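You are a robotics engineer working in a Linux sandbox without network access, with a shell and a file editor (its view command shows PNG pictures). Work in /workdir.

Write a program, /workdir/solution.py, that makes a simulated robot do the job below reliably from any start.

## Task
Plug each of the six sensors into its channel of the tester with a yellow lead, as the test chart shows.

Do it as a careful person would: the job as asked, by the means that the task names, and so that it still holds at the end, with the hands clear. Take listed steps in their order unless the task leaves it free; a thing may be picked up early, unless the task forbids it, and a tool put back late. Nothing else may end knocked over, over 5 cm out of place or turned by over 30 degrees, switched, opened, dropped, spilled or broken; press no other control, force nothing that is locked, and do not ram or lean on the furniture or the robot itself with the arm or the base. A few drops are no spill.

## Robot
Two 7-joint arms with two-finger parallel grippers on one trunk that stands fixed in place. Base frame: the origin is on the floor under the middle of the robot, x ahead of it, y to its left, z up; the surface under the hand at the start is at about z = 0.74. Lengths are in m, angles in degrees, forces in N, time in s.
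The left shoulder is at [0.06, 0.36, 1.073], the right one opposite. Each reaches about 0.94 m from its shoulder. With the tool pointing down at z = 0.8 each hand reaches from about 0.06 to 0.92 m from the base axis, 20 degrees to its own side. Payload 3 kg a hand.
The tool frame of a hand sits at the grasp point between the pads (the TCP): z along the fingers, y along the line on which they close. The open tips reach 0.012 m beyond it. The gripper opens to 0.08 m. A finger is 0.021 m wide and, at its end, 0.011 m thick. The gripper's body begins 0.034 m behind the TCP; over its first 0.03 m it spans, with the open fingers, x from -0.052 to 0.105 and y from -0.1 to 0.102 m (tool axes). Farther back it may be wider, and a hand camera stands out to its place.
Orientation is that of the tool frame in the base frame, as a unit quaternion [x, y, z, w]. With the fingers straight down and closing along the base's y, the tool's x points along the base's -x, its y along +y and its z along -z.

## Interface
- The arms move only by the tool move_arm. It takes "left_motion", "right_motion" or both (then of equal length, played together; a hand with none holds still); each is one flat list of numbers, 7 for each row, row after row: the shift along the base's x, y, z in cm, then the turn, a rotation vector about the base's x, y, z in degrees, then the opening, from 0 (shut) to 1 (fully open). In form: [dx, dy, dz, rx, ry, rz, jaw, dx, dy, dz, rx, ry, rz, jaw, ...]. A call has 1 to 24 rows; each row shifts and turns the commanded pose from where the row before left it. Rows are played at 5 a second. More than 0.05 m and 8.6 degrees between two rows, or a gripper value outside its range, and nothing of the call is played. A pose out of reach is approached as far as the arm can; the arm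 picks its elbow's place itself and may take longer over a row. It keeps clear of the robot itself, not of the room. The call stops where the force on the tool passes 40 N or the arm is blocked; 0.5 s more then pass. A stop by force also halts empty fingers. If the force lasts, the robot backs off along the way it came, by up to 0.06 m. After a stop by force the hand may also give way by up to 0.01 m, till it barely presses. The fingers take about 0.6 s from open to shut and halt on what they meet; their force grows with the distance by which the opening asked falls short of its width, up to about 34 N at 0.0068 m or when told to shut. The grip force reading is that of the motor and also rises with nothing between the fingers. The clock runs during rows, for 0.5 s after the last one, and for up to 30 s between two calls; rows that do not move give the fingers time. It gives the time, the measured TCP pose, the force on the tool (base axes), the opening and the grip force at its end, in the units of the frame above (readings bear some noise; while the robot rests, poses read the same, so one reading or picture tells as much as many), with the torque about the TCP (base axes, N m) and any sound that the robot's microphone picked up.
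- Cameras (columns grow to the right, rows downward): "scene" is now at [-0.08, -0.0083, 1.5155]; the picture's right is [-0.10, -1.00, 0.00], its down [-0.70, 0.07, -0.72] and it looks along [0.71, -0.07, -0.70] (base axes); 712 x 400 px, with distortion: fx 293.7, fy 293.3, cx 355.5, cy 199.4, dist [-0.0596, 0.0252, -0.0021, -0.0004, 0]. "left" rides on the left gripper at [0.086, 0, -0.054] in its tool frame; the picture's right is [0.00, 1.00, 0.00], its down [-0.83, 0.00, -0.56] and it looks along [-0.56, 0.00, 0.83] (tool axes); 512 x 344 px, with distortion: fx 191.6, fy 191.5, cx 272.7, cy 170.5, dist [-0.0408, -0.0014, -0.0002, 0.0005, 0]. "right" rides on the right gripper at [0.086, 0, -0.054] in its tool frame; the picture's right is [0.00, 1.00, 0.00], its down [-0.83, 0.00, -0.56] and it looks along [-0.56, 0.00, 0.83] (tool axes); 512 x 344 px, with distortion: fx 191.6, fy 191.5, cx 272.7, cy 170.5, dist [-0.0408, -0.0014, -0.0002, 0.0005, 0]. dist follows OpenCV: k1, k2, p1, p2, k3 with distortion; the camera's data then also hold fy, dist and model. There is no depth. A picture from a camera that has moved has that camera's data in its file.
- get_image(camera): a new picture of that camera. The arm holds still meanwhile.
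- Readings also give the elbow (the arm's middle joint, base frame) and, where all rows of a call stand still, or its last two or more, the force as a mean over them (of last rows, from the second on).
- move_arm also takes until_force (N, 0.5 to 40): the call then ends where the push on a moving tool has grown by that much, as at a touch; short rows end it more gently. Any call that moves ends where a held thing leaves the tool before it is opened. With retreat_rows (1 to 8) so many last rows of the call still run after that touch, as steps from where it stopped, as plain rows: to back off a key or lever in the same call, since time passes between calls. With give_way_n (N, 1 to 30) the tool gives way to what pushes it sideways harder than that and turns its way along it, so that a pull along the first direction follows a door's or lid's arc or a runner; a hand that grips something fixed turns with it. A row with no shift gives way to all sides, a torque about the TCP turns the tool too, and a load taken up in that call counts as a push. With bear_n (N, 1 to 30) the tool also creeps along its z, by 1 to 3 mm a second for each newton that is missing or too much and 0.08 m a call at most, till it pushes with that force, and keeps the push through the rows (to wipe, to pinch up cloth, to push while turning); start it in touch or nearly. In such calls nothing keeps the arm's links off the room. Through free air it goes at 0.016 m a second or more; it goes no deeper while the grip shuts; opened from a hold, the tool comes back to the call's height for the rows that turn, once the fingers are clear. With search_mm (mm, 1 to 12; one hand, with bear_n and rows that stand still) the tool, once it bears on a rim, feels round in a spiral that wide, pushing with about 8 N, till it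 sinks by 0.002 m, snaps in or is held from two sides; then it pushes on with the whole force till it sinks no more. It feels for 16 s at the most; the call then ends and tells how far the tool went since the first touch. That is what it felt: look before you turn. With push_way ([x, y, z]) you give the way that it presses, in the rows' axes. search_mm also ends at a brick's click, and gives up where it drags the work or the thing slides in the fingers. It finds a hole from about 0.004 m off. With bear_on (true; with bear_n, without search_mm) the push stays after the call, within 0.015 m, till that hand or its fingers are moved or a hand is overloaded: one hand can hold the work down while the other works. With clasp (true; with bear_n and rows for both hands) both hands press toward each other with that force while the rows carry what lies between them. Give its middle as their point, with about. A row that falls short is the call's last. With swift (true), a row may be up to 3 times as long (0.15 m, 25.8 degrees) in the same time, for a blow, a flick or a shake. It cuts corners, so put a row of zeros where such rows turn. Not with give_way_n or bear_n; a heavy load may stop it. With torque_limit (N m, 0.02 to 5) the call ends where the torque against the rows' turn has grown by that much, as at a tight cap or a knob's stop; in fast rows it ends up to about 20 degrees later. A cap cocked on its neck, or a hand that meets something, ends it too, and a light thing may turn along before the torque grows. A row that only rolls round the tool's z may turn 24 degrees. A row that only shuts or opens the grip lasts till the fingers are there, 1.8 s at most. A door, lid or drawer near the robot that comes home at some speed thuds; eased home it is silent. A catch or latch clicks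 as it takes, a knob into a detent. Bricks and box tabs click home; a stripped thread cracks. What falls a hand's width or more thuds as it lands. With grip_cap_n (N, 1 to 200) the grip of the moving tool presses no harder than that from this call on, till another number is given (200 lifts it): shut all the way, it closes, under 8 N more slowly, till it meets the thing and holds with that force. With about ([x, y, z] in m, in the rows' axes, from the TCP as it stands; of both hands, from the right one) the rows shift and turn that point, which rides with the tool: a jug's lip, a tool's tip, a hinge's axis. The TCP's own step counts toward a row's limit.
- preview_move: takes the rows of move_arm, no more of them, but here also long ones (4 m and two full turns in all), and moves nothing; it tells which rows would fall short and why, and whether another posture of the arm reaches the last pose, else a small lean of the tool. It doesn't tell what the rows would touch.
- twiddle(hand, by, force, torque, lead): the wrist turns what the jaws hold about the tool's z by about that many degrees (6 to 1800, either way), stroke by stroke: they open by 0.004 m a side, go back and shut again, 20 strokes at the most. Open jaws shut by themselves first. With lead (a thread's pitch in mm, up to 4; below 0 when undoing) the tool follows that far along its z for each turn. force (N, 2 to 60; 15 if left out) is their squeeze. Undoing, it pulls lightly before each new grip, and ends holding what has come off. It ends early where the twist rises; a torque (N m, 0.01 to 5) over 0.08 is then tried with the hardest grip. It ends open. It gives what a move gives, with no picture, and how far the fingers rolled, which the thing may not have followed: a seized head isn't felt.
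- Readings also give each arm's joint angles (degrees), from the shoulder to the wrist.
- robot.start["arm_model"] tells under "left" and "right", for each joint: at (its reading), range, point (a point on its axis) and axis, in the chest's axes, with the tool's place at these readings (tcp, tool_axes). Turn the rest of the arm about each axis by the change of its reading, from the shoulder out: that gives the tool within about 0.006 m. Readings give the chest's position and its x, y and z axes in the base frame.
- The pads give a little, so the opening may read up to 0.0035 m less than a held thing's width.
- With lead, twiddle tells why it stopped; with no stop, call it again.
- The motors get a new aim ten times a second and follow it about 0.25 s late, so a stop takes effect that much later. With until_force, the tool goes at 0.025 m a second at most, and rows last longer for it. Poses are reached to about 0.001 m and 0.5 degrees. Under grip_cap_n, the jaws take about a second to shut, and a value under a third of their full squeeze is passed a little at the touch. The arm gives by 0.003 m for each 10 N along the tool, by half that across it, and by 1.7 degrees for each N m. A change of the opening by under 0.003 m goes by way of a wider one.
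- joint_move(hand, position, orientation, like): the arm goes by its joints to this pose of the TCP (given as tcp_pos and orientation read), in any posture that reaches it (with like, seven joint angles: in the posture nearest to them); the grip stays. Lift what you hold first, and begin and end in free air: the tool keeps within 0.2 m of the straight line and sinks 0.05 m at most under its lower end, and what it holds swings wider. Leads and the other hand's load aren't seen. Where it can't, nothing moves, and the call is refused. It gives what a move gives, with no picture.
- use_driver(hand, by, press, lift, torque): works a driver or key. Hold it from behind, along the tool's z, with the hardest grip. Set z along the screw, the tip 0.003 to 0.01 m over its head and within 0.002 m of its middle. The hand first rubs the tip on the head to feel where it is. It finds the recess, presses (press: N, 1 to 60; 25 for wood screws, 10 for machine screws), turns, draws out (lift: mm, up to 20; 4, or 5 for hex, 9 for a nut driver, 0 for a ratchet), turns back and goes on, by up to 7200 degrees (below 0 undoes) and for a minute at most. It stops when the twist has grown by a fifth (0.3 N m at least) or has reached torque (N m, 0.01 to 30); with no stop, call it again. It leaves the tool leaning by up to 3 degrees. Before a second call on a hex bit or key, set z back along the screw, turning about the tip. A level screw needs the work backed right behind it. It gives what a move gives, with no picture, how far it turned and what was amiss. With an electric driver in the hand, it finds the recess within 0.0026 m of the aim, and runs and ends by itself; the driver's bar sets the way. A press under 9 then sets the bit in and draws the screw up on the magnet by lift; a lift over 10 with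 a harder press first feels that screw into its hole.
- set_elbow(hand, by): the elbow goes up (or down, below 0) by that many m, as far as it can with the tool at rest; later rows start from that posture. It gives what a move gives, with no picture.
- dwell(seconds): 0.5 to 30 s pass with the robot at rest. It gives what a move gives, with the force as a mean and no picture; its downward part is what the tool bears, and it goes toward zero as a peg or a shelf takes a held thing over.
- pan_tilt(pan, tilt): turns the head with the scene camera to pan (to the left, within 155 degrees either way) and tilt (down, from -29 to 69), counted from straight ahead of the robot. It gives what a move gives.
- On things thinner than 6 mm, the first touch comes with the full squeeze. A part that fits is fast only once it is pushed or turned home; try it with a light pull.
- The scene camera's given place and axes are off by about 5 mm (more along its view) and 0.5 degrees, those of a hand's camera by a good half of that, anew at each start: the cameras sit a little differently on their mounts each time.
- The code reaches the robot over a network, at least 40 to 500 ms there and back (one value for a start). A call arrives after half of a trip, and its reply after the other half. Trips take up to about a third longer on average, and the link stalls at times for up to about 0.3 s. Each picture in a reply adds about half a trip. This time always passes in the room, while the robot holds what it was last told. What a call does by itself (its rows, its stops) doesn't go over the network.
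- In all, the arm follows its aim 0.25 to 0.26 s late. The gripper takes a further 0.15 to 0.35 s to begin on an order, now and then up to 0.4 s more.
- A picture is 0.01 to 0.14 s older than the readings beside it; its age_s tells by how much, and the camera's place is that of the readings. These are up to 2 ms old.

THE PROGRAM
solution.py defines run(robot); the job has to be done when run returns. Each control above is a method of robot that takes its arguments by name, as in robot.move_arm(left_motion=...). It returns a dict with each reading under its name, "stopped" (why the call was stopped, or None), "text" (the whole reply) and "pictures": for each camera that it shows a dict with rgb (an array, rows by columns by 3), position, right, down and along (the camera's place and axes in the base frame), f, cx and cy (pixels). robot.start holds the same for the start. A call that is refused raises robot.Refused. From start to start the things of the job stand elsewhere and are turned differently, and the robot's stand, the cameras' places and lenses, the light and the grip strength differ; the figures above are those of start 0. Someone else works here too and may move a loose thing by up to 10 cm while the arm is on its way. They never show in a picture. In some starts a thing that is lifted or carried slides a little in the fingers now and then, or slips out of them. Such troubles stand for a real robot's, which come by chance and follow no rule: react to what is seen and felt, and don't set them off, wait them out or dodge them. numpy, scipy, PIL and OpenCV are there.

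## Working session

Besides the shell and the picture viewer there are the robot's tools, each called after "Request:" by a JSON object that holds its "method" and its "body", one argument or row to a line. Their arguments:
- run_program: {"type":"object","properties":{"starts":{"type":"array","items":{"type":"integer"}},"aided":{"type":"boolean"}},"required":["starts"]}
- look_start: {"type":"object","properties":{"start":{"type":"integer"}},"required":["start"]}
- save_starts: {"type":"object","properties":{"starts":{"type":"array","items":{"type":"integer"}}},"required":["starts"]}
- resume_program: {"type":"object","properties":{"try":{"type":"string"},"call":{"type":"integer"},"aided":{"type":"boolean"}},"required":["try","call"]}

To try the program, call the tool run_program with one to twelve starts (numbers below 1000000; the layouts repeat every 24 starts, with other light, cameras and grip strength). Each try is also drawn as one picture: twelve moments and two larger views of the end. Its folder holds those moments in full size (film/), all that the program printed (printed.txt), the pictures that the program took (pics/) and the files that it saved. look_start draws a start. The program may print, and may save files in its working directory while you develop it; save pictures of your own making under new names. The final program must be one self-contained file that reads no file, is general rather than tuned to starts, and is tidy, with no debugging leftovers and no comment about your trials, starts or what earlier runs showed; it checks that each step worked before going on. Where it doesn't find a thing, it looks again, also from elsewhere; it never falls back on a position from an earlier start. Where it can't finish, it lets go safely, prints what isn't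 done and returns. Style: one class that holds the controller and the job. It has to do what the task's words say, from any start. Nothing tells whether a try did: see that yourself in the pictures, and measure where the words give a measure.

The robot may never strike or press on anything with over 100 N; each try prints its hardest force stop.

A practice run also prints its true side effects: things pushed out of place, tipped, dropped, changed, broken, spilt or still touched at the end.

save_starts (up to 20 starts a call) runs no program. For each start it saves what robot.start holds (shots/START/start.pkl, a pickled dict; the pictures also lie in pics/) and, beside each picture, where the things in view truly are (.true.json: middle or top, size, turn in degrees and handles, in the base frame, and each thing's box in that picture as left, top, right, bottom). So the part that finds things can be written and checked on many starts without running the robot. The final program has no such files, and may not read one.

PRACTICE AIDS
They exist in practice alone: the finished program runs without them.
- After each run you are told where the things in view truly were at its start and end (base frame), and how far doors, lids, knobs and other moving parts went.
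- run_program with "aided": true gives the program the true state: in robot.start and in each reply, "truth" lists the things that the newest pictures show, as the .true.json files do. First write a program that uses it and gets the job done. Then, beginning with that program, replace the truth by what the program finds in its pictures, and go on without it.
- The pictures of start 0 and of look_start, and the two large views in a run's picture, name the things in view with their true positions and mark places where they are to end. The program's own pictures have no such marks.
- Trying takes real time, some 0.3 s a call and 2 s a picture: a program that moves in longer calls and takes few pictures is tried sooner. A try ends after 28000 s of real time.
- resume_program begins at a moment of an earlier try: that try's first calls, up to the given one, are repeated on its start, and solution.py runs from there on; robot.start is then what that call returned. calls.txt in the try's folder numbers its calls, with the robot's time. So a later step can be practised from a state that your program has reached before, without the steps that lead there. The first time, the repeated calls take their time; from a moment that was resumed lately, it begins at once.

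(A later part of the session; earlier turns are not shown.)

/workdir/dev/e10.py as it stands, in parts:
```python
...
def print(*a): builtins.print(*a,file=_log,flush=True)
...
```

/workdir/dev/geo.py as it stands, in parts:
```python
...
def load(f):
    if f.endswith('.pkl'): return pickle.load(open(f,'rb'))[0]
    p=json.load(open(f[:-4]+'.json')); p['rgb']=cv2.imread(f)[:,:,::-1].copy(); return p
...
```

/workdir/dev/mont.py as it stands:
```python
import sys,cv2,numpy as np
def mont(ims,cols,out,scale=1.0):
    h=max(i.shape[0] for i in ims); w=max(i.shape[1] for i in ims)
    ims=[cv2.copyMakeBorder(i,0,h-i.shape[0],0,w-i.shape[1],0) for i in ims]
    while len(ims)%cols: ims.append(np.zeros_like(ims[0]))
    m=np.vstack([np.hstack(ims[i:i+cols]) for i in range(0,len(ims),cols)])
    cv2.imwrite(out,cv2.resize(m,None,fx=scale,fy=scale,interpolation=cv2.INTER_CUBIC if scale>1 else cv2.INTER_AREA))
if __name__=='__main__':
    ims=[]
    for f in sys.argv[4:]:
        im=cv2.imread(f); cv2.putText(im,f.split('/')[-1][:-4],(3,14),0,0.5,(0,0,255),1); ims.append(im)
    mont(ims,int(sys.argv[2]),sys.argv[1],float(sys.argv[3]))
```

```bash
cd /workdir/dev/p; cat 50_room.py 60_job.py
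```

```text
    # ---- Room

    def beside(self, hand, ahead, outward, height):
        """A point given from the middle between tester and sensors, outward to this hand's side."""
        middle = self.sockets.mean(0)
        return np.array([middle[0] + ahead, middle[1] + SIDE[hand] * outward, height])

    def obstacles(self):
        """Boxes (middle, axes, half sizes) around the tester, the sensors, the seated plugs and the chart."""
        along = unit(self.sockets[5] - self.sockets[0])
        axes = np.column_stack([np.cross(Z, along), -along, Z])
        boxes = [(self.sockets[:6].mean(0) + axes @ (0.022, 0, -0.031), axes, (0.051, 0.148, 0.031)),
                 (self.sockets[6:].mean(0) - 0.031 * Z, axes, (0.013, 0.133, 0.031)),
                 (self.sockets[6:].mean(0) - 0.054 * Z, axes, (0.024, 0.152, 0.008)), self.board]
        return boxes + [(self.sockets[k] + 0.025 * Z, axes, (0.008, 0.008, 0.025)) for k in self.seated]

    def clearance(self, points, boxes=None):
        gaps = [np.linalg.norm(np.maximum(np.abs((points - middle) @ axes) - half, 0), axis=-1)
                for middle, axes, half in boxes or self.obstacles()]
        return np.min(gaps, 0)

    @staticmethod
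    def hand_points(opening):
        """Points on the fingers and on the rest of a hand, in its tool frame."""
        fingers = [(x, s * (opening / 2 + y), z) for x in (-0.0105, 0.0105) for s in (-1, 1)
                   for y, z in ((0, 0.012), (0.009, 0.012), (0.014, -0.008), (0.026, -0.03))]
        body = [(x, y, z) for x in (-0.032, 0, 0.032) for y in np.linspace(-0.1, 0.1, 15) for z in (-0.034, -0.065, -0.1)]
        body += [(x, y, z) for x, z, half in ((-0.052, -0.045, 0.04), (0.098, -0.048, 0.015), (0.105, -0.07, 0.015)) for y in (-half, 0, half)]
        body += [(*(0.055 * heading(a)[:2]), z) for a in range(0, 360, 30) for z in (-0.12, -0.17, -0.22)]
        return np.array(fingers), np.array(body)

    @staticmethod
    def stretch(hand, point, axes):
        """How far the wrist is from the shoulder with the tool at this pose."""
        arm = point - 0.207 * axes[:, 2] - (0.06, 0.36 * SIDE[hand], 1.073)
        along = arm @ axes[:, 2]
        return np.hypot(along, np.linalg.norm(arm - along * axes[:, 2]) - 0.088)

    # ---- Steps

    @staticmethod
    def home(hand, yaw=90, tilt=14):
        return np.array([0.55, 0.35 * SIDE[hand], 1.1, yaw, tilt, 0])

    def park(self, hand):
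        """Takes an empty hand back along its fingers, up and to its own side."""
        pose = self.pose(hand)
        if np.linalg.norm(pose[:3] - self.home(hand)[:3]) < 0.03:
            return
        if self.jaw[hand] < 0.25:
            self.set_jaw(hand, 0.023)
        if pose[4] > 45 and pose[2] < 1.0:
            back = -heading(SIDE[hand] * pose[3])
            self.move({hand: self.shifted(hand, 0.06 * back + 0.012 * Z)}, step=0.015)
            self.move({hand: self.shifted(hand, 0.06 * back + max(0.95 - pose[2], 0) * Z)}, step=0.03)
        elif pose[2] < 0.93:
            self.move({hand: self.shifted(hand, (-0.02, 0, 0.95 - pose[2]))}, step=0.03)
        self.go({hand: self.home(hand, *pose[3:5])})

    def survey(self):
        """Finds the sockets, reads the chart, and returns the pairs of sockets to wire."""
        self.go({hand: self.home(hand, 0, 50) for hand in HANDS})
        for x, y, z in ((0.56, 0.15, 1.02), (0.62, 0.2, 1.06), (0.5, 0.13, 1.08), (0.68, 0.13, 1.04)):
            self.go({hand: (x, y * SIDE[hand], z, 0, 50) for hand in HANDS})
            views = [self.look(hand) for hand in HANDS]
            self.sockets = next((found for found in map(self.find_sockets, views) if found is not None), None)
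            if self.sockets is not None:
                break
        else:
            raise RuntimeError("the tester and the sensors weren't found")
        for view in views:
            self.learn_table(view)
        front = self.look_with_both(-0.135, 0.125, 0.9, 0, FRONT_TILT)
        charts = [self.look_with_both(0.045, 0.125, 0.98, 0, 78)]
        self.go({hand: self.home(hand, 0, 50) for hand in HANDS})
        views += front + self.look_with_both(0.005, 0.22, 1.0, 90, 14)
        self.go({hand: self.home(hand, 180, 0) for hand in HANDS})
        self.go({hand: np.r_[self.beside(hand, 0, 0.33, 1.0), 260, 45] for hand in HANDS})
        sides = self.look_with_both(0.005, 0.26, 0.95, 270, SIDE_TILT)
        views += sides
        self.go({hand: self.home(hand, 180, 0) for hand in HANDS})
        for attempt in range(4):
            if self.adjust(views):
                for view in views + charts[-1]:
                    self.placed(view)
                chart, colours = self.read_chart(charts[-1]), self.read_sensors(views[:2] + front)
                numbers, fit = self.read_channels(sides + front)
                self.note("read", chart, colours, numbers, fit)
                if chart and fit > 0.4 and set(colours) == set(chart):
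                    return [(numbers.index(chart[colour]), 6 + k) for k, colour in enumerate(colours)]
            self.go({hand: self.home(hand, 0, 50) for hand in HANDS})
            front = self.look_with_both(-0.12, 0.125 + 0.02 * attempt, 0.93 + 0.02 * attempt, 0, 55)
            charts.append(self.look_with_both(0.03 - 0.03 * attempt, 0.125 + 0.02 * attempt, 1.0, 0, 72))
            views += front
        raise RuntimeError("the chart and the sensors couldn't be read")

    def plug_pose(self, hand, socket, grip, above):
        """The pose that holds the pin's end so far above a socket."""
        pose = np.r_[0, 0, 0, 270 if socket < 6 else 0, grip["tilt"], 0].astype(float)
        pose[:3] = self.sockets[socket] + above * Z - self.tool_axes(hand, pose) @ grip["tip"]
        return pose

    def plan_picks(self, hand, view, plugs, channel):
        """Ways to take these lying plugs, best first.

        The camera leans over the cable, so that the plug can be stood upright later. The nearest lead goes first,
        by its farther plug: held so, its slack falls between the sensors and the tester.
        """
        fingers, body = self.hand_points(0.03)
        filled = np.maximum(*self.tones(view))
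        tilts = []
        for tilt in (SIDE_TILT, 68, 78, 88):
            grip = {"tilt": tilt, "tip": (0.033 * X - 0.0105 * Z) @ self.tool_axes(hand, (0, 0, 0, 180, tilt - 90, 0))}
            pose = self.plug_pose(hand, channel, grip, -0.009)
            if not tilts or self.clearance(pose[:3] + body @ self.tool_axes(hand, pose).T).min() > 0.004:
                tilts.append(tilt)
        plans = []
        for plug in plugs:
            centre, pin = plug["centre"], plug["pin"]
            aside = np.cross(pin, Z) * np.sign(np.cross(pin, Z)[0])
            others = [other for other in plugs if other is not plug]
            lying = [(o["centre"], np.column_stack([Z, np.cross(o["pin"], Z), o["pin"]]), (0.0065, 0.0065, 0.02)) for o in others]
            mates = [(np.linalg.norm(o["centre"] - centre - s * 0.047 * aside), s) for o in others for s in (-1, 1)]
            mates = [s for gap, s in mates if gap < 0.015]
            landing = grid(centre - 0.008 * pin, 0.012, 0.005, 0.002, pin, aside) + np.array([-1, 1])[:, None, None, None] * 0.018 * aside
            cost = (20 * centre[0] + (0 if -1 in mates else 1.6) + 12 * sample(view, filled, landing).mean() + 6 * max(0.85 - plug["score"], 0)
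                    + 3 * sum(np.linalg.norm(centre - place) < 0.015 for place in self.missed))
            ways = []
            for tilt, skew, roll in itertools.product((*tilts, 110), (0, -10, 10, -20, 20), (0, -8, 8, -18, 18, -30, 30)):
                true = tilt in tilts and abs(roll) < 10
                yaw = wrap(SIDE[hand] * bearing(-pin) + skew - 118) + 118
                pose = np.r_[centre - 0.008 * pin + (0.0105 + 0.00016 * abs(roll)) * Z, yaw, tilt - 90, roll]
                ways.append((cost + 0.04 * abs(skew) + 0.02 * (tilt - SIDE_TILT) + 0.1 * abs(roll) + 8 * (not true), pose, true))
            for price, pose, true in sorted(ways, key=lambda way: way[0]):
                axes = self.tool_axes(hand, pose)
                if -46 < pose[3] < 282 and self.stretch(hand, pose[:3], axes) < 0.712:
                    tips, rest = pose[:3] + fingers @ axes.T, pose[:3] + body @ axes.T
                    if self.clearance(tips).min() > 0.004 and self.clearance(rest, self.obstacles() + lying).min() > 0.005 and rest[:, 2].min() > TABLE + 0.005:
                        plans.append((price, plug, pose, true))
                        break
        return sorted(plans, key=lambda plan: plan[0])

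    def pick(self, hand, channel):
        """Takes a lead off the table on this hand's side by one plug; tells whether there was one to take."""
        self.park(OTHER[hand])
        if not 45 < self.pose(hand)[3] < 135:
            self.park(hand)
            self.go({hand: self.home(hand)})
        elif self.pose(hand)[2] < 0.93:
            self.go({hand: self.shifted(hand, (-0.02, 0, 0.95 - self.pose(hand)[2]))}, step=0.03)
        self.jaw[hand] = 1.0
        for ahead, outward, height, tilt in ((0.005, 0.22, 1.0, 14), (0.06, 0.3, 1.03, 10), (-0.06, 0.1, 1.04, 14)):
            self.go({hand: np.r_[self.beside(hand, ahead, outward, height), 90, tilt]})
            view = self.look(hand)
            plugs = self.find_lying(view, self.beside(hand, 0.03, 0.27, TABLE), 0.27, 0.32)
            plans = self.plan_picks(hand, view, plugs, channel)
            self.note("plans", [(round(c, 1), p["centre"][:2], round(p["score"], 2), q[3:].round(), t) for c, p, q, t in plans], len(plugs))
            for _, plug, pose, true in plans:
                if self.can_reach(hand, pose):
                    self.take_lying(hand, plug, pose, true)
                    return True
        return False

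    def take_lying(self, hand, plug, pose, true):
        centre, pin = plug["centre"], plug["pin"]
        back = -self.tool_axes(hand, pose)[:, 2] * (1, 1, 0)
        self.missed.append(centre)
        self.jaw[hand] = 0.03 / 0.08
        self.go({hand: pose + np.r_[0.03 * back + 0.13 * Z - 0.015 * X, 0, 0, 0]})
        self.go({hand: pose + np.r_[0.04 * Z, 0, 0, 0]}, step=0.025)
        seen = [p for p in self.find_lying(self.look(hand), centre, 0.012, 0.012, (0.029, 0.033)) if p["pin"] @ pin > 0.96]
        self.note("relook", [(p["centre"] - centre, p["score"]) for p in seen])
        if not seen:
            raise RuntimeError("the plug isn't where it was")
        shift = seen[0]["centre"] - centre
        if np.linalg.norm(shift) > 0.005:
            centre, pose = centre + shift, pose + np.r_[shift, 0, 0, 0]
        self.go({hand: pose + np.r_[0.012 * Z, 0, 0, 0]}, step=0.012)
        self.move({hand: pose}, step=0.005, until_force=6)
        self.note("down", (self.pose(hand) - pose).round(4), self.now[hand + "_force"])
        if self.pose(hand)[2] > pose[2] + 0.004:
            raise RuntimeError("something is in the way of the fingers")
        if not self.shut_on_plug(hand, centre - PLUG_HALF * heading(SIDE[hand] * pose[3]), pose[4] + 90, true):
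            self.set_jaw(hand, 0.03)
            raise RuntimeError("the fingers didn't get the plug")
        self.missed.clear()
        lifted = np.r_[pose[:3] + (min(0.8 - pose[0], 0), 0.05 * SIDE[hand], 0.2), pose[3], pose[4] + 11]
        self.go({hand: self.shifted(hand, 0.03 * Z)}, step=0.015)
        self.go({hand: lifted}, step=0.03)

    def hang_pose(self, hand, outward=0.18, yaw=90):
        return np.r_[0.66, outward * SIDE[hand], 1.31, yaw, self.grip[hand]["tilt"] - SIDE_TILT]

    def hang(self, hand):
        """Lifts the held lead till its other plug hangs free on this hand's side, and brings up the other hand."""
        other, side = OTHER[hand], SIDE[hand]
        self.route, self.upper = [], hand
        if np.linalg.norm(self.pose(hand)[:3] - self.hang_pose(hand)[:3]) > 0.03:
            self.park(other)
            pose = self.pose(hand)
            if abs(pose[3] - 90) > 60:
                self.go({hand: np.r_[min(pose[0], 0.68), pose[1], 1.24, pose[3:5]]}, step=0.02)
                self.go({hand: np.r_[0.63, 0.29 * side, 1.28, pose[3:5]]}, step=0.03)
            self.go({hand: self.hang_pose(hand, 0.29)}, step=0.035, least=18)
            self.go({other: self.home(other, 0, FRONT_TILT)})
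        self.jaw[other] = 0.6
        self.go({hand: self.hang_pose(hand), other: (0.53, 0.2 * side, 0.98, 0, FRONT_TILT)}, least=18)

    def watch_hanging(self, hand, expected):
        """Waits till the hanging plug is still; returns a view of it and where that shows it."""
        for _ in range(14):
            self.take_reply(self.robot.dwell(seconds=2.5))
            views = [self.look(hand) for _ in range(3)]
            spots = [self.spot_hanging(view, expected) for view in views]
            if all(spot is None for spot in spots):
                return None
            if all(spot is not None for spot in spots) and np.ptp(spots, axis=0).max() < 0.005:
                return views[-1], spots[-1]
        return None

    def catch(self, hand, tilt):
        """Takes the plug that hangs from the other hand, coming from the front."""
        holder = OTHER[hand]
        side = SIDE[holder]
        expected = self.pose(holder)[:3] + 0.07 * heading(side * self.pose(holder)[3]) - 0.37 * Z
        for place in ((0.53, 0.2, 0.98), (0.5, 0.25, 1.0), (0.5, 0.14, 0.96)):
            if np.linalg.norm(self.pose(hand)[:3] - np.multiply(place, (1, side, 1))) > 0.01:
                self.go({hand: (place[0], place[1] * side, place[2], 0, FRONT_TILT)})
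            seen = self.watch_hanging(hand, expected)
            if seen:
                break
        else:
            raise RuntimeError("the hanging plug wasn't found")
        view, spot = seen
        self.go({hand: np.r_[spot + (-0.075, -0.09 * side, 0.005), 0, FRONT_TILT]})
        views = [view, self.look(hand)]
        centre, axes, fit = self.locate_hanging(views, spot)
        self.note("hanging", centre, wrap(bearing(axes[:, 0]), 90), fit)
        if fit < 0.6:
            raise RuntimeError("the hanging plug can't be placed")
        yaw = np.clip(wrap(bearing(axes[:, 0]), 90), -30, 30)
        approach = heading(yaw)
        self.go({hand: np.r_[centre + 0.003 * Z - 0.055 * approach, yaw * SIDE[hand], tilt]})
        centre, axes, fit = self.fit_plug(views + [self.look(hand)], centre, axes, HANGING)
        self.note("hanging", centre, wrap(bearing(axes[:, 0]), 90), fit, axes[:, 2])
        if fit > 0.68:
            pose = np.r_[centre + 0.003 * Z - 0.005 * approach, yaw * SIDE[hand], tilt, 0]
            self.go({hand: pose}, step=0.015)
            if self.shut_on_plug(hand, centre - PLUG_HALF * Z, tilt):
                self.note_held(hand)
                return
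        self.let_go(hand)
        raise RuntimeError("the hanging plug wasn't caught")

    def let_go(self, hand):
        self.set_jaw(hand, 0.048)
        self.go({hand: self.shifted(hand, -0.08 * heading(SIDE[hand] * self.pose(hand)[3]))}, step=0.025)

    def swap(self):
        """With a plug in each hand, lowers the upper hand and raises the lower one to its own side."""
        first, second = self.upper, OTHER[self.upper]
        side = SIDE[first]
        tilt, other_tilt = self.grip[first]["tilt"], self.grip[second]["tilt"]
        for a, b in (((0.64, 0.26 * side, 1.22, 45, 30), (0.6, 0.08 * side, 1.0, 0, other_tilt)),
                     ((0.6, 0.16 * side, 1.14, 0, min(tilt, 75)), (0.6, -0.12 * side, 1.14, 0, other_tilt)),
                     ((0.6, -0.06 * side, 1.0, 0, min(tilt, 75)), (0.64, -0.24 * side, 1.23, 45, 30)),
                     ((0.63, -0.24 * side, 0.96, 0, min(tilt, 75)), self.hang_pose(second))):
            self.go({first: a, second: b}, step=0.03)
        self.upper = second

    def carry(self, channel, sensor):
        """Brings the upper hand's plug over the channel; the lower hand waits on the inner side, so the slack falls there."""
        top, low = self.upper, OTHER[self.upper]
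        side, tilt = SIDE[top], self.grip[top]["tilt"]
        over = self.plug_pose(top, channel, self.grip[top], 0)
        wait = np.r_[self.sockets[sensor][0] - 0.03, self.sockets[channel][1] - 0.04 * side, self.sockets[sensor][2], 0, FRONT_TILT, 0]
        self.route = [{hand: self.pose(hand) for hand in HANDS}]
        for a, b in (((0.66, 0.25 * side, 1.27, 180, tilt - SIDE_TILT), (0.6, 0.22 * side, 0.96, 0, FRONT_TILT)),
                     ((0.66, 0.29 * side, 1.25, 270, tilt), (0.6, 0.22 * side, 0.96, 0, FRONT_TILT)),
                     ((0.74, 0.27 * side, 1.22, 270, tilt), (0.6, 0.22 * side, 1.02, 0, FRONT_TILT)),
                     (over + (-0.01, 0.03 * side, 0.235, 0, 0, 0), wait + (-0.01, 0, 0.2, 0, 0, 0)),
                     (over + (0, 0, 0.04, 0, 0, 0), wait + (0, 0, 0.11, 0, 0, 0))):
            self.route.append({top: a, low: b})
            self.go(self.route[-1], step=0.04)

    def carry_back(self):
        while self.route:
            self.go(self.route[-1], step=0.03)
            self.route.pop()

    def plug_in(self, hand, socket):
        """Seats the held plug: brushes cables off the socket with the pin, feels for the hole and pushes till it snaps."""
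        grip = self.grip[hand]
        pose = self.plug_pose(hand, socket, grip, 0)
        way = heading(SIDE[hand] * pose[3])
        across = np.cross(Z, way)

        def at(along, above, aside=0.0):
            return pose + np.r_[along * way + aside * across + above * Z, 0, 0, 0]

        self.note_held(hand)
        if socket >= 6:
            self.go({hand: at(-0.05, 0.075)}, step=0.03)
            self.go({hand: at(-0.05, 0.005)}, step=0.02)
        for attempt, (miss, sweep) in enumerate(((0, 0), (0, 0), (0.005, 1), (-0.005, -1), (0.009, 0), (-0.009, 0))):
            height = 0.002 if attempt else 0.004
            if socket >= 6 or attempt:
                brush = ((0, 0.016 * sweep), (0, -0.012 * sweep)) if sweep else ((-0.018, 0), (0.012, 0))
                for along, aside in brush:
                    self.move({hand: at(miss + along, height, aside)}, step=0.008, until_force=8)
            else:
                self.go({hand: at(0, 0.012)}, step=0.015)
            self.move({hand: at(miss, height)}, step=0.006)
            self.settle(hand, at(miss, height))
            snaps = self.heard.count("snap")
            self.hold_still(hand, 3, bear_n=16, search_mm=6, push_way=[0, 0, -1])
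            if self.heard.count("snap") == snaps and self.pose(hand)[2] < pose[2] - 0.002:
                self.hold_still(hand, 6, bear_n=24, push_way=[0, 0, -1])
            self.note("insert", hand, socket, attempt, self.heard.count("snap") - snaps, ((self.pose(hand) - pose)[:3] * 1000).round(1))
            if self.heard.count("snap") > snaps and np.linalg.norm((self.pose(hand) - pose)[:2]) < 0.02:
                self.seated[socket] = hand, self.pose(hand), grip
                self.set_jaw(hand, 0.023)
                self.park(hand)
                return
            self.move({hand: np.r_[self.pose(hand)[:2], at(0, 0.02)[2:]]}, step=0.01)
            self.go({hand: at(0 if sweep else -0.018, 0.012)}, step=0.01)
        grip["true"] = False
        self.go({hand: at(0, 0.07)}, step=0.02)
        raise RuntimeError("a plug doesn't go in")

    def unplug(self, socket):
        """Takes hold of a seated plug as it was held before and pulls it out."""
        hand, pose, grip = self.seated[socket]
        back = -heading(SIDE[hand] * pose[3])
        other = OTHER[hand]
        if self.grip[other]:
            self.go({other: self.route[-1][other]}, step=0.02)
        else:
            self.park(other)
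        self.park(hand)
        self.jaw[hand] = 0.026 / 0.08
        self.go({hand: self.home(hand, *pose[3:5])})
        self.go({hand: pose + np.r_[0.12 * back + 0.13 * Z, 0, 0, 0]})
        self.go({hand: pose + np.r_[0.05 * back + 0.012 * Z, 0, 0, 0]}, step=0.025)
        self.move({hand: pose}, step=0.008, until_force=10)
        self.settle(hand, pose)
        if not self.shut_on_plug(hand, self.sockets[socket] - 0.009 * Z, grip["tilt"]):
            raise RuntimeError("a seated plug can't be gripped")
        pops = self.heard.count("pop")
        for _ in range(3):
            if self.move({hand: pose + (0, 0, 0.03, 0, 0, 0)}, step=0.004):
                break
        else:
            self.set_jaw(hand, 0.023)
            raise RuntimeError("a seated plug doesn't come out")
        del self.seated[socket]
        if self.heard.count("pop") > pops:
            self.heard.remove("pop")

    # ---- Job

    def advance(self, channel, sensor):
        """Does the next step of one connection, from whatever state the lead is in."""
        top = "left" if channel < 3 else "right"
        low = OTHER[top]
        holders = [hand for hand in HANDS if self.grip[hand]]
        plugged = [socket for socket in (channel, sensor) if socket in self.seated]
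        self.note("== advance", channel, sensor, holders, plugged, self.upper, self.grip)
        if plugged == [channel] and holders == [low] and self.grip[low]["true"]:
            self.plug_in(low, sensor)
        elif plugged:
            self.unplug(plugged[0])
        elif not holders:
            if not self.pick(top, channel) and not self.pick(low, channel):
                raise RuntimeError("no lead lies within reach")
        elif len(holders) == 1:
            self.hang(holders[0])
            self.catch(OTHER[holders[0]], FRONT_TILT if holders[0] == top else SIDE_TILT)
        elif self.route:
            self.carry_back()
        elif not self.grip[OTHER[self.upper]]["true"]:
            self.let_go(OTHER[self.upper])
        elif self.upper != top or not self.grip[top]["true"]:
            self.swap()
        else:
            self.carry(channel, sensor)
            self.plug_in(top, channel)

    def connect(self, channel, sensor):
        setbacks = 0
        while not (channel in self.seated and sensor in self.seated):
            try:
                self.advance(channel, sensor)
            except RuntimeError as trouble:
                self.note("!! setback", trouble)
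                setbacks += 1
                if setbacks > 8:
                    raise
        self.route = []

    def run(self):
        pairs = sorted(self.survey(), key=lambda pair: (abs(pair[0] - 2.5), -pair[0]))
        for channel, sensor in pairs:
            self.connect(channel, sensor)
        self.go({hand: self.home(hand, 0, 50) for hand in HANDS})
        self.look_with_both(-0.155, 0.17, 1.02, 0, 50)
        self.go({hand: self.home(hand, 0, 50) for hand in HANDS})


def run(robot):
    Wiring(robot).run()
```

```bash
cd /workdir/dev/p; cat 20_sockets.py 30_chart.py 40_plugs.py
```

```text
    # ---- Sockets

    @staticmethod
    def socket_template(kind, step):
        reach, hole, rim = (0.016, 0.0033, 0.012) if kind == "channel" else (0.0065, 0.0038, 1.0)
        radius = np.linalg.norm(grid([0, 0, 0], reach, reach, step), axis=-1)
        return cv2.GaussianBlur(np.float32((radius > hole) & (radius < rim)), None, 0.0012 / step)

    def socket_score(self, view, kind, points, step):
        patch = sample(view, view["rgb"], points)
        return match(patch.mean(-1) if kind == "channel" else patch.max(-1), self.socket_template(kind, step)), patch

    def find_sockets(self, view):
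        """The tester's six rings and the row of sensors before them, each from left to right."""
        step = 0.0015
        points = grid([0.72, 0, TABLE + SOCKET_HEIGHT], 0.27, 0.36, step)
        score, patch = self.socket_score(view, "channel", points, step)
        rings = np.array([points[at] for at in peaks(score, 15, 0.7)[:12]]).reshape(-1, 3)
        steps = np.arange(6)[:, None] / 5
        rows = [a + steps * (b - a) for a in rings for b in rings
                if a[1] > b[1] and abs(np.linalg.norm(b - a) / (5 * PITCH) - 1) < 0.1]
        rows = [row for row in rows if np.linalg.norm(row[:, None] - rings, axis=-1).min(1).max() < 0.004]
        if not rows:
            return None
        channels = rows[0]
        along = unit(channels[5] - channels[0])
        front = np.cross(along, Z)
        score, patch = self.socket_score(view, "sensor", grid(channels.mean(0) + 0.14 * front, 0.09, 0.18, step, front, along), step)
        score = ndimage.maximum_filter(score, 3) + 3 * ndimage.uniform_filter(np.ptp(patch, axis=-1), 9) / patch.mean()
        pitch = np.linalg.norm(channels[5] - channels[0]) / 5 / step
        comb = sum(ndimage.shift(score, (0, -(k - 2.5) * pitch), order=1) for k in range(6))
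        row, column = np.unravel_index(comb.argmax(), comb.shape)
        shift = (0.05 + row * step) * front + (column * step - 0.18) * along
        return np.vstack([channels, channels + shift]) if comb.max() > 6 else None

    def sight_socket(self, view, index, reach):
        """The pixel at which a view shows this socket, if it does so clearly."""
        kind = "channel" if index < 6 else "sensor"
        sight = self.sockets[index] - view["place"]
        if np.linalg.norm(sight) > 0.48 or unit(sight)[2] > -0.55:
            return None
        step = 0.0004
        points = grid(self.sockets[index], 0.016 + reach, 0.016 + reach, step)
        score, _ = self.socket_score(view, kind, points, step)
        score[np.linalg.norm(points - self.sockets[index], axis=-1) > reach] = 0
        if score.max() < 0.88:
            return None
        weight = np.maximum(score - 0.95 * score.max(), 0)
        return to_pixels(view, np.tensordot(weight, points, 2) / weight.sum())

    def adjust(self, views):
        """Fits the sockets and the seats of both hand cameras to all views together."""
        for reach in (0.008, 0.003):
            sights = [(view, {k: self.sight_socket(view, k, reach) for k in range(12)}) for view in views]
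            sights = [(view, {k: pixel for k, pixel in seen.items() if pixel is not None}) for view, seen in sights]
            sights = [(view, list(seen), np.array(list(seen.values()))) for view, seen in sights if seen]
            guess = self.sockets

            def misfit(x):
                self.seat = dict(zip(HANDS, x[:12].reshape(2, 6)))
                self.sockets = guess + x[12:].reshape(12, 3) / 1000
                errors = [(to_pixels(self.placed(view), self.sockets[seen]) - pixels).ravel() / 0.25 for view, seen, pixels in sights]
                bends = [np.diff(row, 2, axis=0).ravel() / 0.0004 for row in (self.sockets[:6], self.sockets[6:])]
                return np.concatenate(errors + bends + [x[:12] / np.tile([1.7, 1.7, 5, 0.2, 0.2, 0.25], 2), x[12:] / 20])

            start = np.r_[self.seat["left"], self.seat["right"], np.zeros(36)]
            errors = misfit(least_squares(misfit, start, loss="soft_l1", f_scale=2).x)
        counts = np.bincount([k for _, seen, _ in sights for k in seen], minlength=12)
        self.note("adjust", counts, np.median(np.abs(errors)), np.abs(errors).max(), self.seat, self.sockets[[0, 5, 6, 11]])
        return min(counts[:6].sum(), counts[6:].sum()) >= 14 and np.median(np.abs(errors)) < 1.5

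    def read_sensors(self, views):
        """The colours of the sensors, from left to right."""
        rim = 0.0072 * np.array([heading(a) for a in range(0, 360, 20)])
        colours = []
        for view in views:
            white = np.median(sample(view, view["rgb"], self.sockets[:6, None] + rim), (0, 1))
            colours.append(np.median(sample(view, view["rgb"], self.sockets[6:, None] + rim), 1) / white)
        return [colour_name(rgb) for rgb in np.median(colours, 0)]

    # ---- Chart

    @staticmethod
    def swatch_pixels(view):
        """Middles of the small, square, strongly coloured patches in a view, by colour."""
        rgb = cv2.GaussianBlur(view["rgb"], None, 0.7)
        grey = rgb[rgb.mean(-1) > np.median(rgb.mean(-1))]
        rgb = rgb / np.median(grey, 0)
        labels, count = ndimage.label(np.ptp(rgb, axis=-1) > 0.42 * rgb.max(-1))
        found = []
        for k in 1 + np.nonzero(np.bincount(labels.ravel())[1:] > 100)[0]:
            pixels = np.float32(np.argwhere(labels == k)[:, ::-1])
            sides = np.add(cv2.minAreaRect(pixels)[1], 1)
            if len(pixels) > 0.75 * sides.prod() and sides.max() < min(2 * sides.min(), 60):
                found.append((colour_name(np.median(rgb[labels == k], 0)), pixels.mean(0)))
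        return found

    @staticmethod
    def triangulate(sights):
        """The point nearest to the rays of (view, pixel) pairs, and how far they miss it."""
        across = [np.eye(3) - np.outer(ray, ray) for ray in (to_rays(view, pixel)[0] for view, pixel in sights)]
        point = np.linalg.solve(sum(across), sum(m @ view["place"] for m, (view, _) in zip(across, sights)))
        return point, max(np.linalg.norm(m @ (point - view["place"])) for m, (view, _) in zip(across, sights))

    @staticmethod
    def read_digits(glyphs):
        """The digits 1 to 6, each used once, that fit six ink pictures best, and the worst fit."""
        def boxed(ink):
            x, y, width, height = cv2.boundingRect(np.uint8(ink > 0.5 * ink.max()))
            ink = cv2.resize(np.float32(ink[y:y + height, x:x + width]), (20, 30), interpolation=cv2.INTER_AREA)
            ink = cv2.GaussianBlur(ink, None, 1.2).ravel()
            return unit(ink - ink.mean())

        models = [[boxed(cv2.putText(np.zeros((120, 120), np.uint8), str(digit), (15, 100), font, 3.5, 255, weight))
                   for font in (cv2.FONT_HERSHEY_SIMPLEX, cv2.FONT_HERSHEY_DUPLEX, cv2.FONT_HERSHEY_COMPLEX) for weight in (12, 18)]
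                  for digit in range(1, 7)]
        fit = np.einsum("gp,dmp->gdm", [boxed(glyph) for glyph in glyphs], models).max(-1)
        rows, digits = linear_sum_assignment(-fit)
        return (digits + 1).tolist(), fit[rows, digits].min()

    def read_channels(self, views):
        """The numbers printed behind the tester's sockets, from left to right."""
        along = unit(self.sockets[5] - self.sockets[0])
        front = np.cross(along, Z)
        glyphs = []
        for socket in self.sockets[:6]:
            view = min(views, key=lambda v: np.linalg.norm(v["place"] - socket))
            patch = sample(view, view["rgb"], grid(socket - 0.036 * front, 0.019, 0.018, 0.0005, front, along)).mean(-1)
            glyphs.append(np.maximum(patch - np.median(patch), 0))
        return self.read_digits(glyphs)

    def read_chart(self, views):
        """The channel for each colour, from two views; also notes where the board stands."""
        spots = {}
        for name, first in self.swatch_pixels(views[0]):
            for other, second in self.swatch_pixels(views[1]):
                point, miss = self.triangulate([(views[0], first), (views[1], second)])
                if name == other and miss < 0.002 and point[2] > TABLE:
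                    spots[name] = point
        if len(spots) < len(HUES):
            return None
        column = np.array(sorted(spots.values(), key=lambda point: -point[2]))
        down = unit(column[-1] - column[0])
        pitch = np.median(np.linalg.norm(np.diff(column, axis=0), axis=1))
        step = pitch / 48

        def agreement(right):
            points = grid(column.mean(0) + 4 * pitch * right, 2.5 * pitch, 4.8 * pitch, 4 * step, down, right)
            faces = [sample(view, view["rgb"], points).mean(-1) for view in views]
            a, b = (cv2.GaussianBlur(face, None, 0.8) - cv2.GaussianBlur(face, None, 3) for face in faces)
            return (a * b).sum()

        level = unit(np.cross(Z, down)) if abs(down[2]) < 0.995 else -Y
        right = max((turn(down, a) @ level for a in np.arange(-8, 8.1, 0.5)), key=agreement)
        slots = {name: round((point - column[0]) @ down / pitch) for name, point in spots.items()}
        readings = []
        for first in range(max(slots.values()) - 5, 1):
            rows = range(first, first + 6)
            glyphs = []
            for row in rows:
                points = grid(column[0] + pitch * (row * down + 8.33 * right), 0.48 * pitch, 0.45 * pitch, step, down, right)
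                patch = np.mean([sample(view, view["rgb"], points).mean(-1) for view in views], 0)
                glyphs.append(np.maximum(np.percentile(patch, 70) - patch, 1e-6))
            digits, fit = self.read_digits(glyphs)
            names = {row: "white" for row in rows} | {row: name for name, row in slots.items()}
            readings.append((fit, {names[row]: digit for row, digit in zip(rows, digits)}, first))
        fit, chart, first = max(readings, key=lambda reading: reading[0], default=(0, {}, 0))
        if fit < 0.4 or len(chart) < 6:
            return None
        middle = column[0] + pitch * ((first + 2.2) * down + 4 * right)
        self.board = middle, np.column_stack([down, right, np.cross(down, right)]), np.array([3.9 * pitch, 5.1 * pitch, 0.004])
        return chart

    # ---- Plugs

    def learn_table(self, view):
        points = grid(self.beside(view["camera"], 0, 0.28, TABLE), 0.1, 0.1, 0.005)
        self.table_colour[view["camera"]] = np.median(sample(view, view["rgb"], points), (0, 1))

    def tones(self, view):
        """Two images from 0 to 1: how black and how yellow a view is, next to the table."""
        if "black" not in view:
            rgb = cv2.GaussianBlur(view["rgb"], None, 0.5) / np.float32(self.table_colour[view["camera"]])
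            red, green, blue = rgb.transpose(2, 0, 1)
            level = rgb.max(-1)
            around = np.clip(cv2.medianBlur(np.uint8(np.clip(level * 100, 0, 255)), 71) / np.float32(100), 0.7, 1.15)
            view["black"] = np.clip((0.75 - level / around) / 0.3, 0, 1)
            yellow = (np.minimum(red, 1.3 * green) - blue) / (red + 0.15)
            view["yellow"] = np.clip((yellow - 0.5 * cv2.morphologyEx(yellow, cv2.MORPH_OPEN, np.ones((21, 21))) - 0.1) / 0.45, 0, 1)
        return view["black"], view["yellow"]

    def plug_score(self, view, centres, pins, cable):
        """How well plugs with these centres and pin directions explain a view; cable lists where the lead must show."""
        black, yellow = self.tones(view)
        centres, pins = np.broadcast_arrays(centres, pins)
        sides = unit(np.cross(pins, centres - view["place"]))

        def mean(image, alongs, asides):
            return np.mean([sample(view, image, centres + a * pins + b * sides) for a in alongs for b in asides], 0)

        body = mean(black, (-0.011, -0.001, 0.008), (-0.004, 0.004)) * 0.75 + mean(black, (-0.019,), (0,)) * 0.25
        around = mean(black, (-0.008, 0.006), (-0.014, 0.014)) + mean(black, (0.024, 0.03), (-0.005, 0.005))
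        return np.minimum(body - 0.6 * around, 1.2 * mean(yellow, -np.array(cable), (0,)))

    def plug_misfit(self, view, pixels, centre, axes):
        """What is left of the black and the yellow at these pixels once the plug is drawn over them."""
        def outline(start, end, half):
            corners = [(a * half, b * half, c) for a in (-1, 1) for b in (-1, 1) for c in (start, end)]
            hull = cv2.convexHull(np.float32(to_pixels(view, centre + np.array(corners) @ axes.T)))[:, 0]
            edges = np.roll(hull, -1, 0) - hull
            normals = edges[:, ::-1] * [1, -1] / (np.linalg.norm(edges, axis=1)[:, None] + 1e-9)
            return 0.5 - 0.5 * np.tanh((pixels @ normals.T - (hull * normals).sum(1)).max(1) / 1.1)

        body, boot, cable = outline(-0.014, 0.012, 0.0065), outline(-0.024, -0.014, 0.0033), outline(-0.046, -0.025, 0.0021)
        black, yellow = (image[pixels[:, 1], pixels[:, 0]] for image in self.tones(view))
        dark = np.maximum(body, boot) * (1 - cable)
        return np.r_[black - dark, yellow - cable], np.r_[dark, cable]

    def fit_plug(self, views, centre, axes, freedom):
        """Refines a plug's centre and axes (z along the pin); freedom gives the leeway in mm and degrees of the base frame."""
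        def pose(x):
            return centre + x[:3] / 1000, turn(x[3:], 1) @ axes

        freedom = np.asarray(freedom, float)
        patches = []
        for view in views:
            mask = np.zeros(view["rgb"].shape[:2], np.uint8)
            ends = to_pixels(view, centre + np.outer([-0.032, 0.008], axes[:, 2])).round().astype(int)
            width = 0.03 * view["f"] / ((centre - view["place"]) @ view["axes"][:, 2])
            cv2.line(mask, *map(tuple, ends.tolist()), 1, int(np.clip(width, 5, 80)))
            patches.append(np.argwhere(mask)[:, ::-1])
        x = np.zeros(6)

        def misfit(x):
            return np.concatenate([self.plug_misfit(v, p, *pose(x))[0] for v, p in zip(views, patches)] + [x / freedom])

        def slopes(x):
            return np.column_stack([(misfit(x + step) - misfit(x - step)) / (2 * step.sum()) for step in np.diag([0.2] * 3 + [1.0] * 3)])

        x = least_squares(misfit, x, slopes, max_nfev=15, xtol=1e-3, ftol=1e-4).x
        fits = []
        for view, pixels in zip(views, patches):
            left, drawn = self.plug_misfit(view, pixels, *pose(x))
            fits.append(1 - (np.abs(left) * drawn).sum() / drawn.sum() if drawn.sum() > 20 else 0.0)
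        return (*pose(x), min(fits))

    def find_lying(self, view, middle, half_x, half_y, cable=(0.029, 0.034, 0.039, 0.044)):
        """The plugs that lie on the table in this area: centre, pin direction and fit."""
        points = grid([middle[0], middle[1], TABLE + BODY_HALF[0]], half_x, half_y, 0.0015)
        black = cv2.blur(sample(view, self.tones(view)[0], points), (5, 5))
        centres = points[(black > 0.55) & (self.clearance(points) > 0.004)]
        if not len(centres):
            return []
        around = sample(view, view["rgb"], centres[:, None] + 0.02 * np.array([heading(a) for a in range(0, 360, 20)]))
        around = around / self.table_colour[view["camera"]]
        centres = centres[((np.ptp(around, axis=-1) < 0.22 * around.max(-1)) & (around.max(-1) > 0.62)).mean(1) > 0.35]
        if not len(centres):
            return []
        pins = np.array([heading(a) for a in range(0, 360, 5)])
        score = self.plug_score(view, centres[:, None], pins, cable)
        best, plugs = score.max(1), []
        while best.max() > 0.55:
            k = best.argmax()
            pin = pins[score[k].argmax()]
            centre, axes, fit = self.fit_plug([view], centres[k], np.column_stack([Z, np.cross(pin, Z), pin]), LYING)
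            if fit > 0.6 and all(np.linalg.norm(centre - plug["centre"]) > 0.011 for plug in plugs):
                plugs.append({"centre": centre, "pin": axes[:, 2], "score": best[k]})
            offsets = centres - centres[k]
            best[(np.abs(offsets @ pin) < 0.026) & (np.abs(np.cross(offsets, pin)[:, 2]) < 0.01)] = 0
        return plugs

    def spot_hanging(self, view, expected):
        """Where a view shows a plug that hangs near this place, taken to be at that height."""
        points = grid(expected, 0.13, 0.13, 0.002).reshape(-1, 3)
        points = points[sample(view, self.tones(view)[0], points) > 0.6]
        if not len(points):
            return None
        pins = unit([(a, b, -1) for a in (-0.25, 0, 0.25) for b in np.linspace(-0.3, 0.3, 9)])
        score = self.plug_score(view, points[:, None], pins, (0.03, 0.037, 0.044, 0.052, 0.06)).max(1)
        score -= 1.5 * np.linalg.norm(points - expected, axis=1)
        self.note("spot", score.max(), points[score.argmax()])
        return points[score.argmax()] if score.max() > 0.45 else None

    def locate_hanging(self, views, spot):
        """Centre, axes and fit of a hanging plug that the first of these views shows at spot."""
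        line = spot + np.arange(-0.06, 0.06, 0.001)[:, None] * unit(spot - views[0]["place"])
        score = sum(self.plug_score(view, line, -Z, (0.029, 0.034, 0.039)) for view in views[1:])
        centre = line[ndimage.uniform_filter1d(score, 5).argmax()]
        fits = [self.fit_plug(views, centre, turn(Z, roll) @ FLIP, HANGING) for roll in (-20, 20)]
        return max(fits, key=lambda fit: fit[2])
```

```bash
cd /workdir/dev; cat e10.py; cat off.py; cat build.py; cat mq.py
```

```text
import builtins
_log=open("log.txt","w")
def print(*a): builtins.print(*a,file=_log,flush=True)
SG={'right':1,'left':-1}
class P(B):
    def __init__(s,r):
        super().__init__(r); s.ang={h:(-180,0) for h in SG}
    def keys(s,h,p,ang,n=12):
        a0=s.ang[h]; s.ang[h]=ang; g=SG[h]
        if np.allclose(a0,ang): return sweep(s.cmd[h][0],p,(g*a0[0],a0[1]),(g*ang[0],ang[1]),n)
        return sweep(s.cmd[h][0],p,(g*a0[0],a0[1]),(g*ang[0],ang[1]),n)
    def mv(s,**kw):
        n=max(int(np.ceil(max(np.linalg.norm(np.subtract(a,s.ang[h]))/7.5,np.linalg.norm(p-s.cmd[h][0])/0.04,1))) for h,(p,a) in kw.items())
        path2(s,{h:s.keys(h,np.array(p),a,n) for h,(p,a) in kw.items()},step=0.045,turn=8.4)
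    def truth(s,c,name):
        r=s.r.get_image(camera=c); pickle.dump((r['pictures'][c],{k:v for k,v in s.last.items() if k!='pictures'},r.get('truth')),open(name+'.pkl','wb'))
        return r['truth']
    def insert(s,h,S,off):
        R=s.cmd[h][1]; T=S+Z*0.025-R@off
        s.go(h,T+Z*0.02,R,quiet=True); s.go(h,T+Z*0.003,R,step=0.005)
        still(s,h,3,bear_n=16,search_mm=5,push_way=[0,0,-1])
        still(s,h,5,bear_n=18,push_way=[0,0,-1])
        s.grip(h,0.28); s.cmd[h]=(s.pose(h)[0],R)
def near(t,p):
    t=[x for x in t if x['name']=='test plug']
    return min(t,key=lambda x:np.linalg.norm(np.array(x['centre'])-p))
def run(robot):
    b=P(robot)
    def both(p,a,name,hs=SG):
        b.mv(**{h:(np.array([p[0],-0.03-SG[h]*p[1],p[2]]),a) for h in hs})
        for h in hs: b.truth(h,name+h[0])
    b.mv(**{h:(np.array([0.55,-g*0.3,1.1]),(-180,0)) for h,g in SG.items()})
    b.mv(**{h:(np.array([0.72,-0.03-g*0.33,1.0]),(-260,45)) for h,g in SG.items()})
    both((0.72,0.26,0.95),(-270,59),'side')
    b.mv(**{h:(np.array([0.65,-g*0.3,1.05]),(-180,0)) for h,g in SG.items()})
    both((0.72,0.22,1.0),(-90,14),'top')
    b.mv(**{h:(np.array([0.55,-g*0.33,1.08]),(-60,30)) for h,g in SG.items()}); b.truth('scene','scene')
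    both((0.56,0.17,1.02),(0,50),'far')
    both((0.58,0.125,0.9),(0,66),'front')
    both((0.76,0.125,0.98),(0,88),'chart')
import sys,glob,pickle,cv2,json,numpy as np,time,os,types
sys.path.insert(0,'/workdir/dev')
from mont import mont
np.set_printoptions(precision=4, suppress=True, linewidth=170, legacy='1.25')
src=''.join(open(p).read() for p in sorted(glob.glob('/workdir/dev/p/*.py')))
open('/tmp/offsrc.py','w').write(src)
exec(compile(src,'/tmp/offsrc.py','exec'),globals())
def new(verbose=False):
    j=Wiring(types.SimpleNamespace(start={'time':0})); j.note=print if verbose else (lambda *a:None); return j
def loadv(j,f,hand=None):
    d=pickle.load(open(f,'rb')); p,l=d[:2]
    if len(d)>3: j.seat,j.table_colour,j.sockets=d[3:6]
    if hand is None: hand=min(('left','right'),key=lambda h:np.linalg.norm(np.array(l[h+'_tcp_pos'])-p['position']))
    v=j.make_view(hand,p); v['truth']=d[2] if len(d)>2 else None; v['last']=l; j.now=l
    return v
RUNS=sorted(glob.glob('/workdir/runs/01[67]_*'))
import sys,re,glob
final='final' in sys.argv
parts=sorted(glob.glob('/workdir/dev/p/*.py'))
src=''.join(open(p).read() for p in parts if not(final and 'debug' in p))
if final: src=re.sub(r'(?m)^\s*self\.note\w*\(.*\n','',src)
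compile(src,'solution.py','exec')
open('/workdir/solution.py','w').write(src); print(len(src.split('\n')),'lines')
import sys,pickle,cv2,glob
sys.path.insert(0,'dev')
from mont import mont
ims=[]
for r in sys.argv[1].split(','):
  d=glob.glob('runs/%s'%r)[0]
  for n in sys.argv[4:]:
    im=pickle.load(open(f'{d}/{n}.pkl','rb'))[0]['rgb'][:,:,::-1].copy(); cv2.putText(im,r+' '+n,(3,14),0,0.5,(0,0,255),1); ims.append(im)
mont(ims,int(sys.argv[2]),'v/a.png',float(sys.argv[3]))
```

```bash
cd /workdir; python3 - <<'E'
import pickle,glob,numpy as np
s=pickle.load(open(sorted(glob.glob('shots/*/start.pkl'))[0],'rb'))
for h in ('left','right'):
    print(h, s['arm_model'][h] if isinstance(s['arm_model'][h],dict) else s['arm_model'][h])
for f in sorted(glob.glob('runs/018_start2016/p*.pkl')):
    d=pickle.load(open(f,'rb'))[1]
    print(f,d['left_joint angles'],d['left_elbow'],d['right_joint angles'],d['right_elbow'])
for n in ('sidel','topl','farl','frontl','chartl'):
    d=pickle.load(open(f'runs/017_start1030/{n}.pkl','rb'))[1]
    print(n,d['left_joint angles'],d['left_elbow'],d['right_joint angles'],d['right_elbow'])
E
ls dev; cat runs/018_start2016/printed.txt | tail -20
```

```text
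left {'at': [6.21, -13.3, 8.15, 135.05, 2.2, 58.15, 12.99], 'range': [[-164.0, 164.0], [-99.0, 99.0], [-164.0, 164.0], [6.0, 174.0], [-164.0, 164.0], [-33.0, 179.0], [-209.0, 119.0]], 'point': [[0.06, 0.36, 0.0], [0.06, 0.36, 0.0], [-0.0123, 0.3679, 0.3075], [0.0655, 0.3476, 0.3263], [0.425, 0.2615, 0.1937], [0.425, 0.2615, 0.1937], [0.5107, 0.2417, 0.0867]], 'axis': [[0.0, 0.0, -1.0], [0.1082, 0.9941, 0.0], [0.2288, -0.0249, -0.9732], [0.2443, 0.9692, 0.0326], [-0.8277, 0.1909, 0.5277], [0.2247, 0.9744, 0.0001], [0.0, -0.0001, 1.0]], 'slides': [False, False, False, False, False, False, False], 'tcp': [0.5107, 0.2417, -0.0133], 'tool_axes': [[-1.0, 0.0, 0.0], [0.0, 1.0, 0.0001], [0.0, 0.0001, -1.0]]}
right {'at': [12.77, -3.1, 4.72, 120.11, 0.29, 62.98, 17.35], 'range': [[-164.0, 164.0], [-99.0, 99.0], [-164.0, 164.0], [6.0, 174.0], [-164.0, 164.0], [-33.0, 179.0], [-209.0, 119.0]], 'point': [[0.06, -0.36, 0.0], [0.06, -0.36, 0.0], [0.0433, -0.3638, 0.3155], [0.1219, -0.339, 0.32], [0.484, -0.2254, 0.219], [0.484, -0.2254, 0.219], [0.568, -0.1991, 0.112]], 'axis': [[0.0, 0.0, 1.0], [-0.2211, 0.9753, 0.0], [-0.0528, -0.012, 0.9985], [-0.3005, 0.9538, -0.0045], [0.8503, 0.2658, -0.4543], [-0.2984, 0.9545, 0.0], [0.0, 0.0, -1.0]], 'slides': [False, False, False, False, False, False, False], 'tcp': [0.568, -0.1991, 0.012], 'tool_axes': [[-1.0, -0.0001, 0.0], [-0.0001, 1.0, 0.0], [0.0, 0.0, -1.0]]}
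runs/018_start2016/p000.pkl [16.5, -4.5, 3.2, 139.3, -101.7, 15.1, -64.9] [0.1161, 0.3418, 1.3966] [0.8, -5.1, 19.0, 139.6, -100.9, 14.3, -64.4] [0.1116, -0.3329, 1.3941]
runs/018_start2016/p001.pkl [16.5, -4.5, 3.2, 139.3, -101.7, 15.1, -64.9] [0.1161, 0.3418, 1.3966] [0.8, -5.1, 19.0, 139.6, -100.9, 14.3, -64.4] [0.1116, -0.3329, 1.3941]
runs/018_start2016/p002.pkl [22.7, 17.8, 9.2, 132.7, -134.8, 43.7, -24.8] [0.2179, 0.281, 1.3505] [3.9, 15.0, 20.7, 138.3, -144.5, 44.3, -22.0] [0.2144, -0.3226, 1.3592]
runs/018_start2016/p003.pkl [22.7, 17.8, 9.2, 132.7, -134.8, 43.7, -24.8] [0.2179, 0.281, 1.3505] [3.9, 15.0, 20.7, 138.3, -144.5, 44.3, -22.0] [0.2144, -0.3226, 1.3592]
runs/018_start2016/p004.pkl [18.7, 30.5, 5.5, 103.5, -140.4, 39.2, -30.6] [0.2773, 0.2781, 1.306] [2.6, 27.9, 16.8, 108.9, -149.7, 39.9, -28.4] [0.2717, -0.3236, 1.3145]
runs/018_start2016/p005.pkl [18.7, 30.5, 5.5, 103.5, -140.4, 39.2, -30.6] [0.2773, 0.2781, 1.306] [2.6, 27.9, 16.8, 108.9, -149.7, 39.9, -28.4] [0.2717, -0.3236, 1.3145]
sidel [-3.1, 33.4, 1.4, 97.5, 63.8, 71.1, 52.9] [0.2997, 0.3703, 1.2942] [-10.4, 34.6, 3.5, 95.6, 59.4, 74.6, 52.1] [0.3045, -0.4021, 1.2867]
topl [11.4, 29.8, 8.0, 86.5, -18.6, 69.6, -64.2] [0.2799, 0.3019, 1.308] [4.3, 27.0, 10.3, 91.5, -19.9, 66.7, -67.5] [0.2734, -0.3314, 1.3192]
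farl [7.1, -4.3, 13.7, 139.0, -100.3, 15.4, -64.8] [0.1118, 0.3314, 1.3937] [-1.5, -6.6, 13.9, 140.6, -112.1, 8.9, -58.5] [0.105, -0.3397, 1.3983]
frontl [13.8, 17.5, 18.8, 134.6, -134.7, 46.6, -26.6] [0.2178, 0.2936, 1.3547] [6.6, 13.6, 18.7, 139.5, -143.7, 44.0, -21.2] [0.2055, -0.3147, 1.3633]
chartl [12.9, 31.4, 13.6, 108.5, -149.2, 54.5, -26.0] [0.2803, 0.2896, 1.2982] [6.0, 28.2, 14.4, 113.2, -156.5, 53.1, -21.3] [0.2779, -0.3179, 1.3146]
base.py
build.py
e1.py
e10.py
e2.py
e3.py
e4.py
e5.py
e6.py
e7.py
e8.py
e9.py
geo.py
k1.py
kin.py
lay.py
mont.py
mp.py
mq.py
off.py
p
r1.py
r2.py
r3.py
rod.py
t1.py
t2.py
t3.py
t4.py
t5.py
t6.py
t7.py
Traceback (most recent call last):
  File "solution.py", line 980, in run
    Wiring(robot).run()
    ~~~~~~~~~~~~~~~~~^^
  File "solution.py", line 971, in run
    pairs = sorted(self.survey(), key=lambda pair: (abs(pair[0] - 2.5), -pair[0]))
                   ~~~~~~~~~~~^^
  File "solution.py", line 645, in survey
    views += front + self.look_with_both(0.005, 0.22, 1.0, 90, 14)
                     ~~~~~~~~~~~~~~~~~~~^^^^^^^^^^^^^^^^^^^^^^^^^^
  File "solution.py", line 276, in look_with_both
    self.go({hand: np.r_[self.beside(hand, ahead, outward, height), yaw, tilt] for hand in HANDS})
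    ~~~~~~~^^^^^^^^^^^^^^^^^^^^^^^^^^^^^^^^^^^^^^^^^^^^^^^^^^^^^^^^^^^^^^^^^^^^^^^^^^^^^^^^^^^^^^^
  File "solution.py", line 193, in go
    raise RuntimeError("an arm can't get to its place")
RuntimeError: an arm can't get to its place
```

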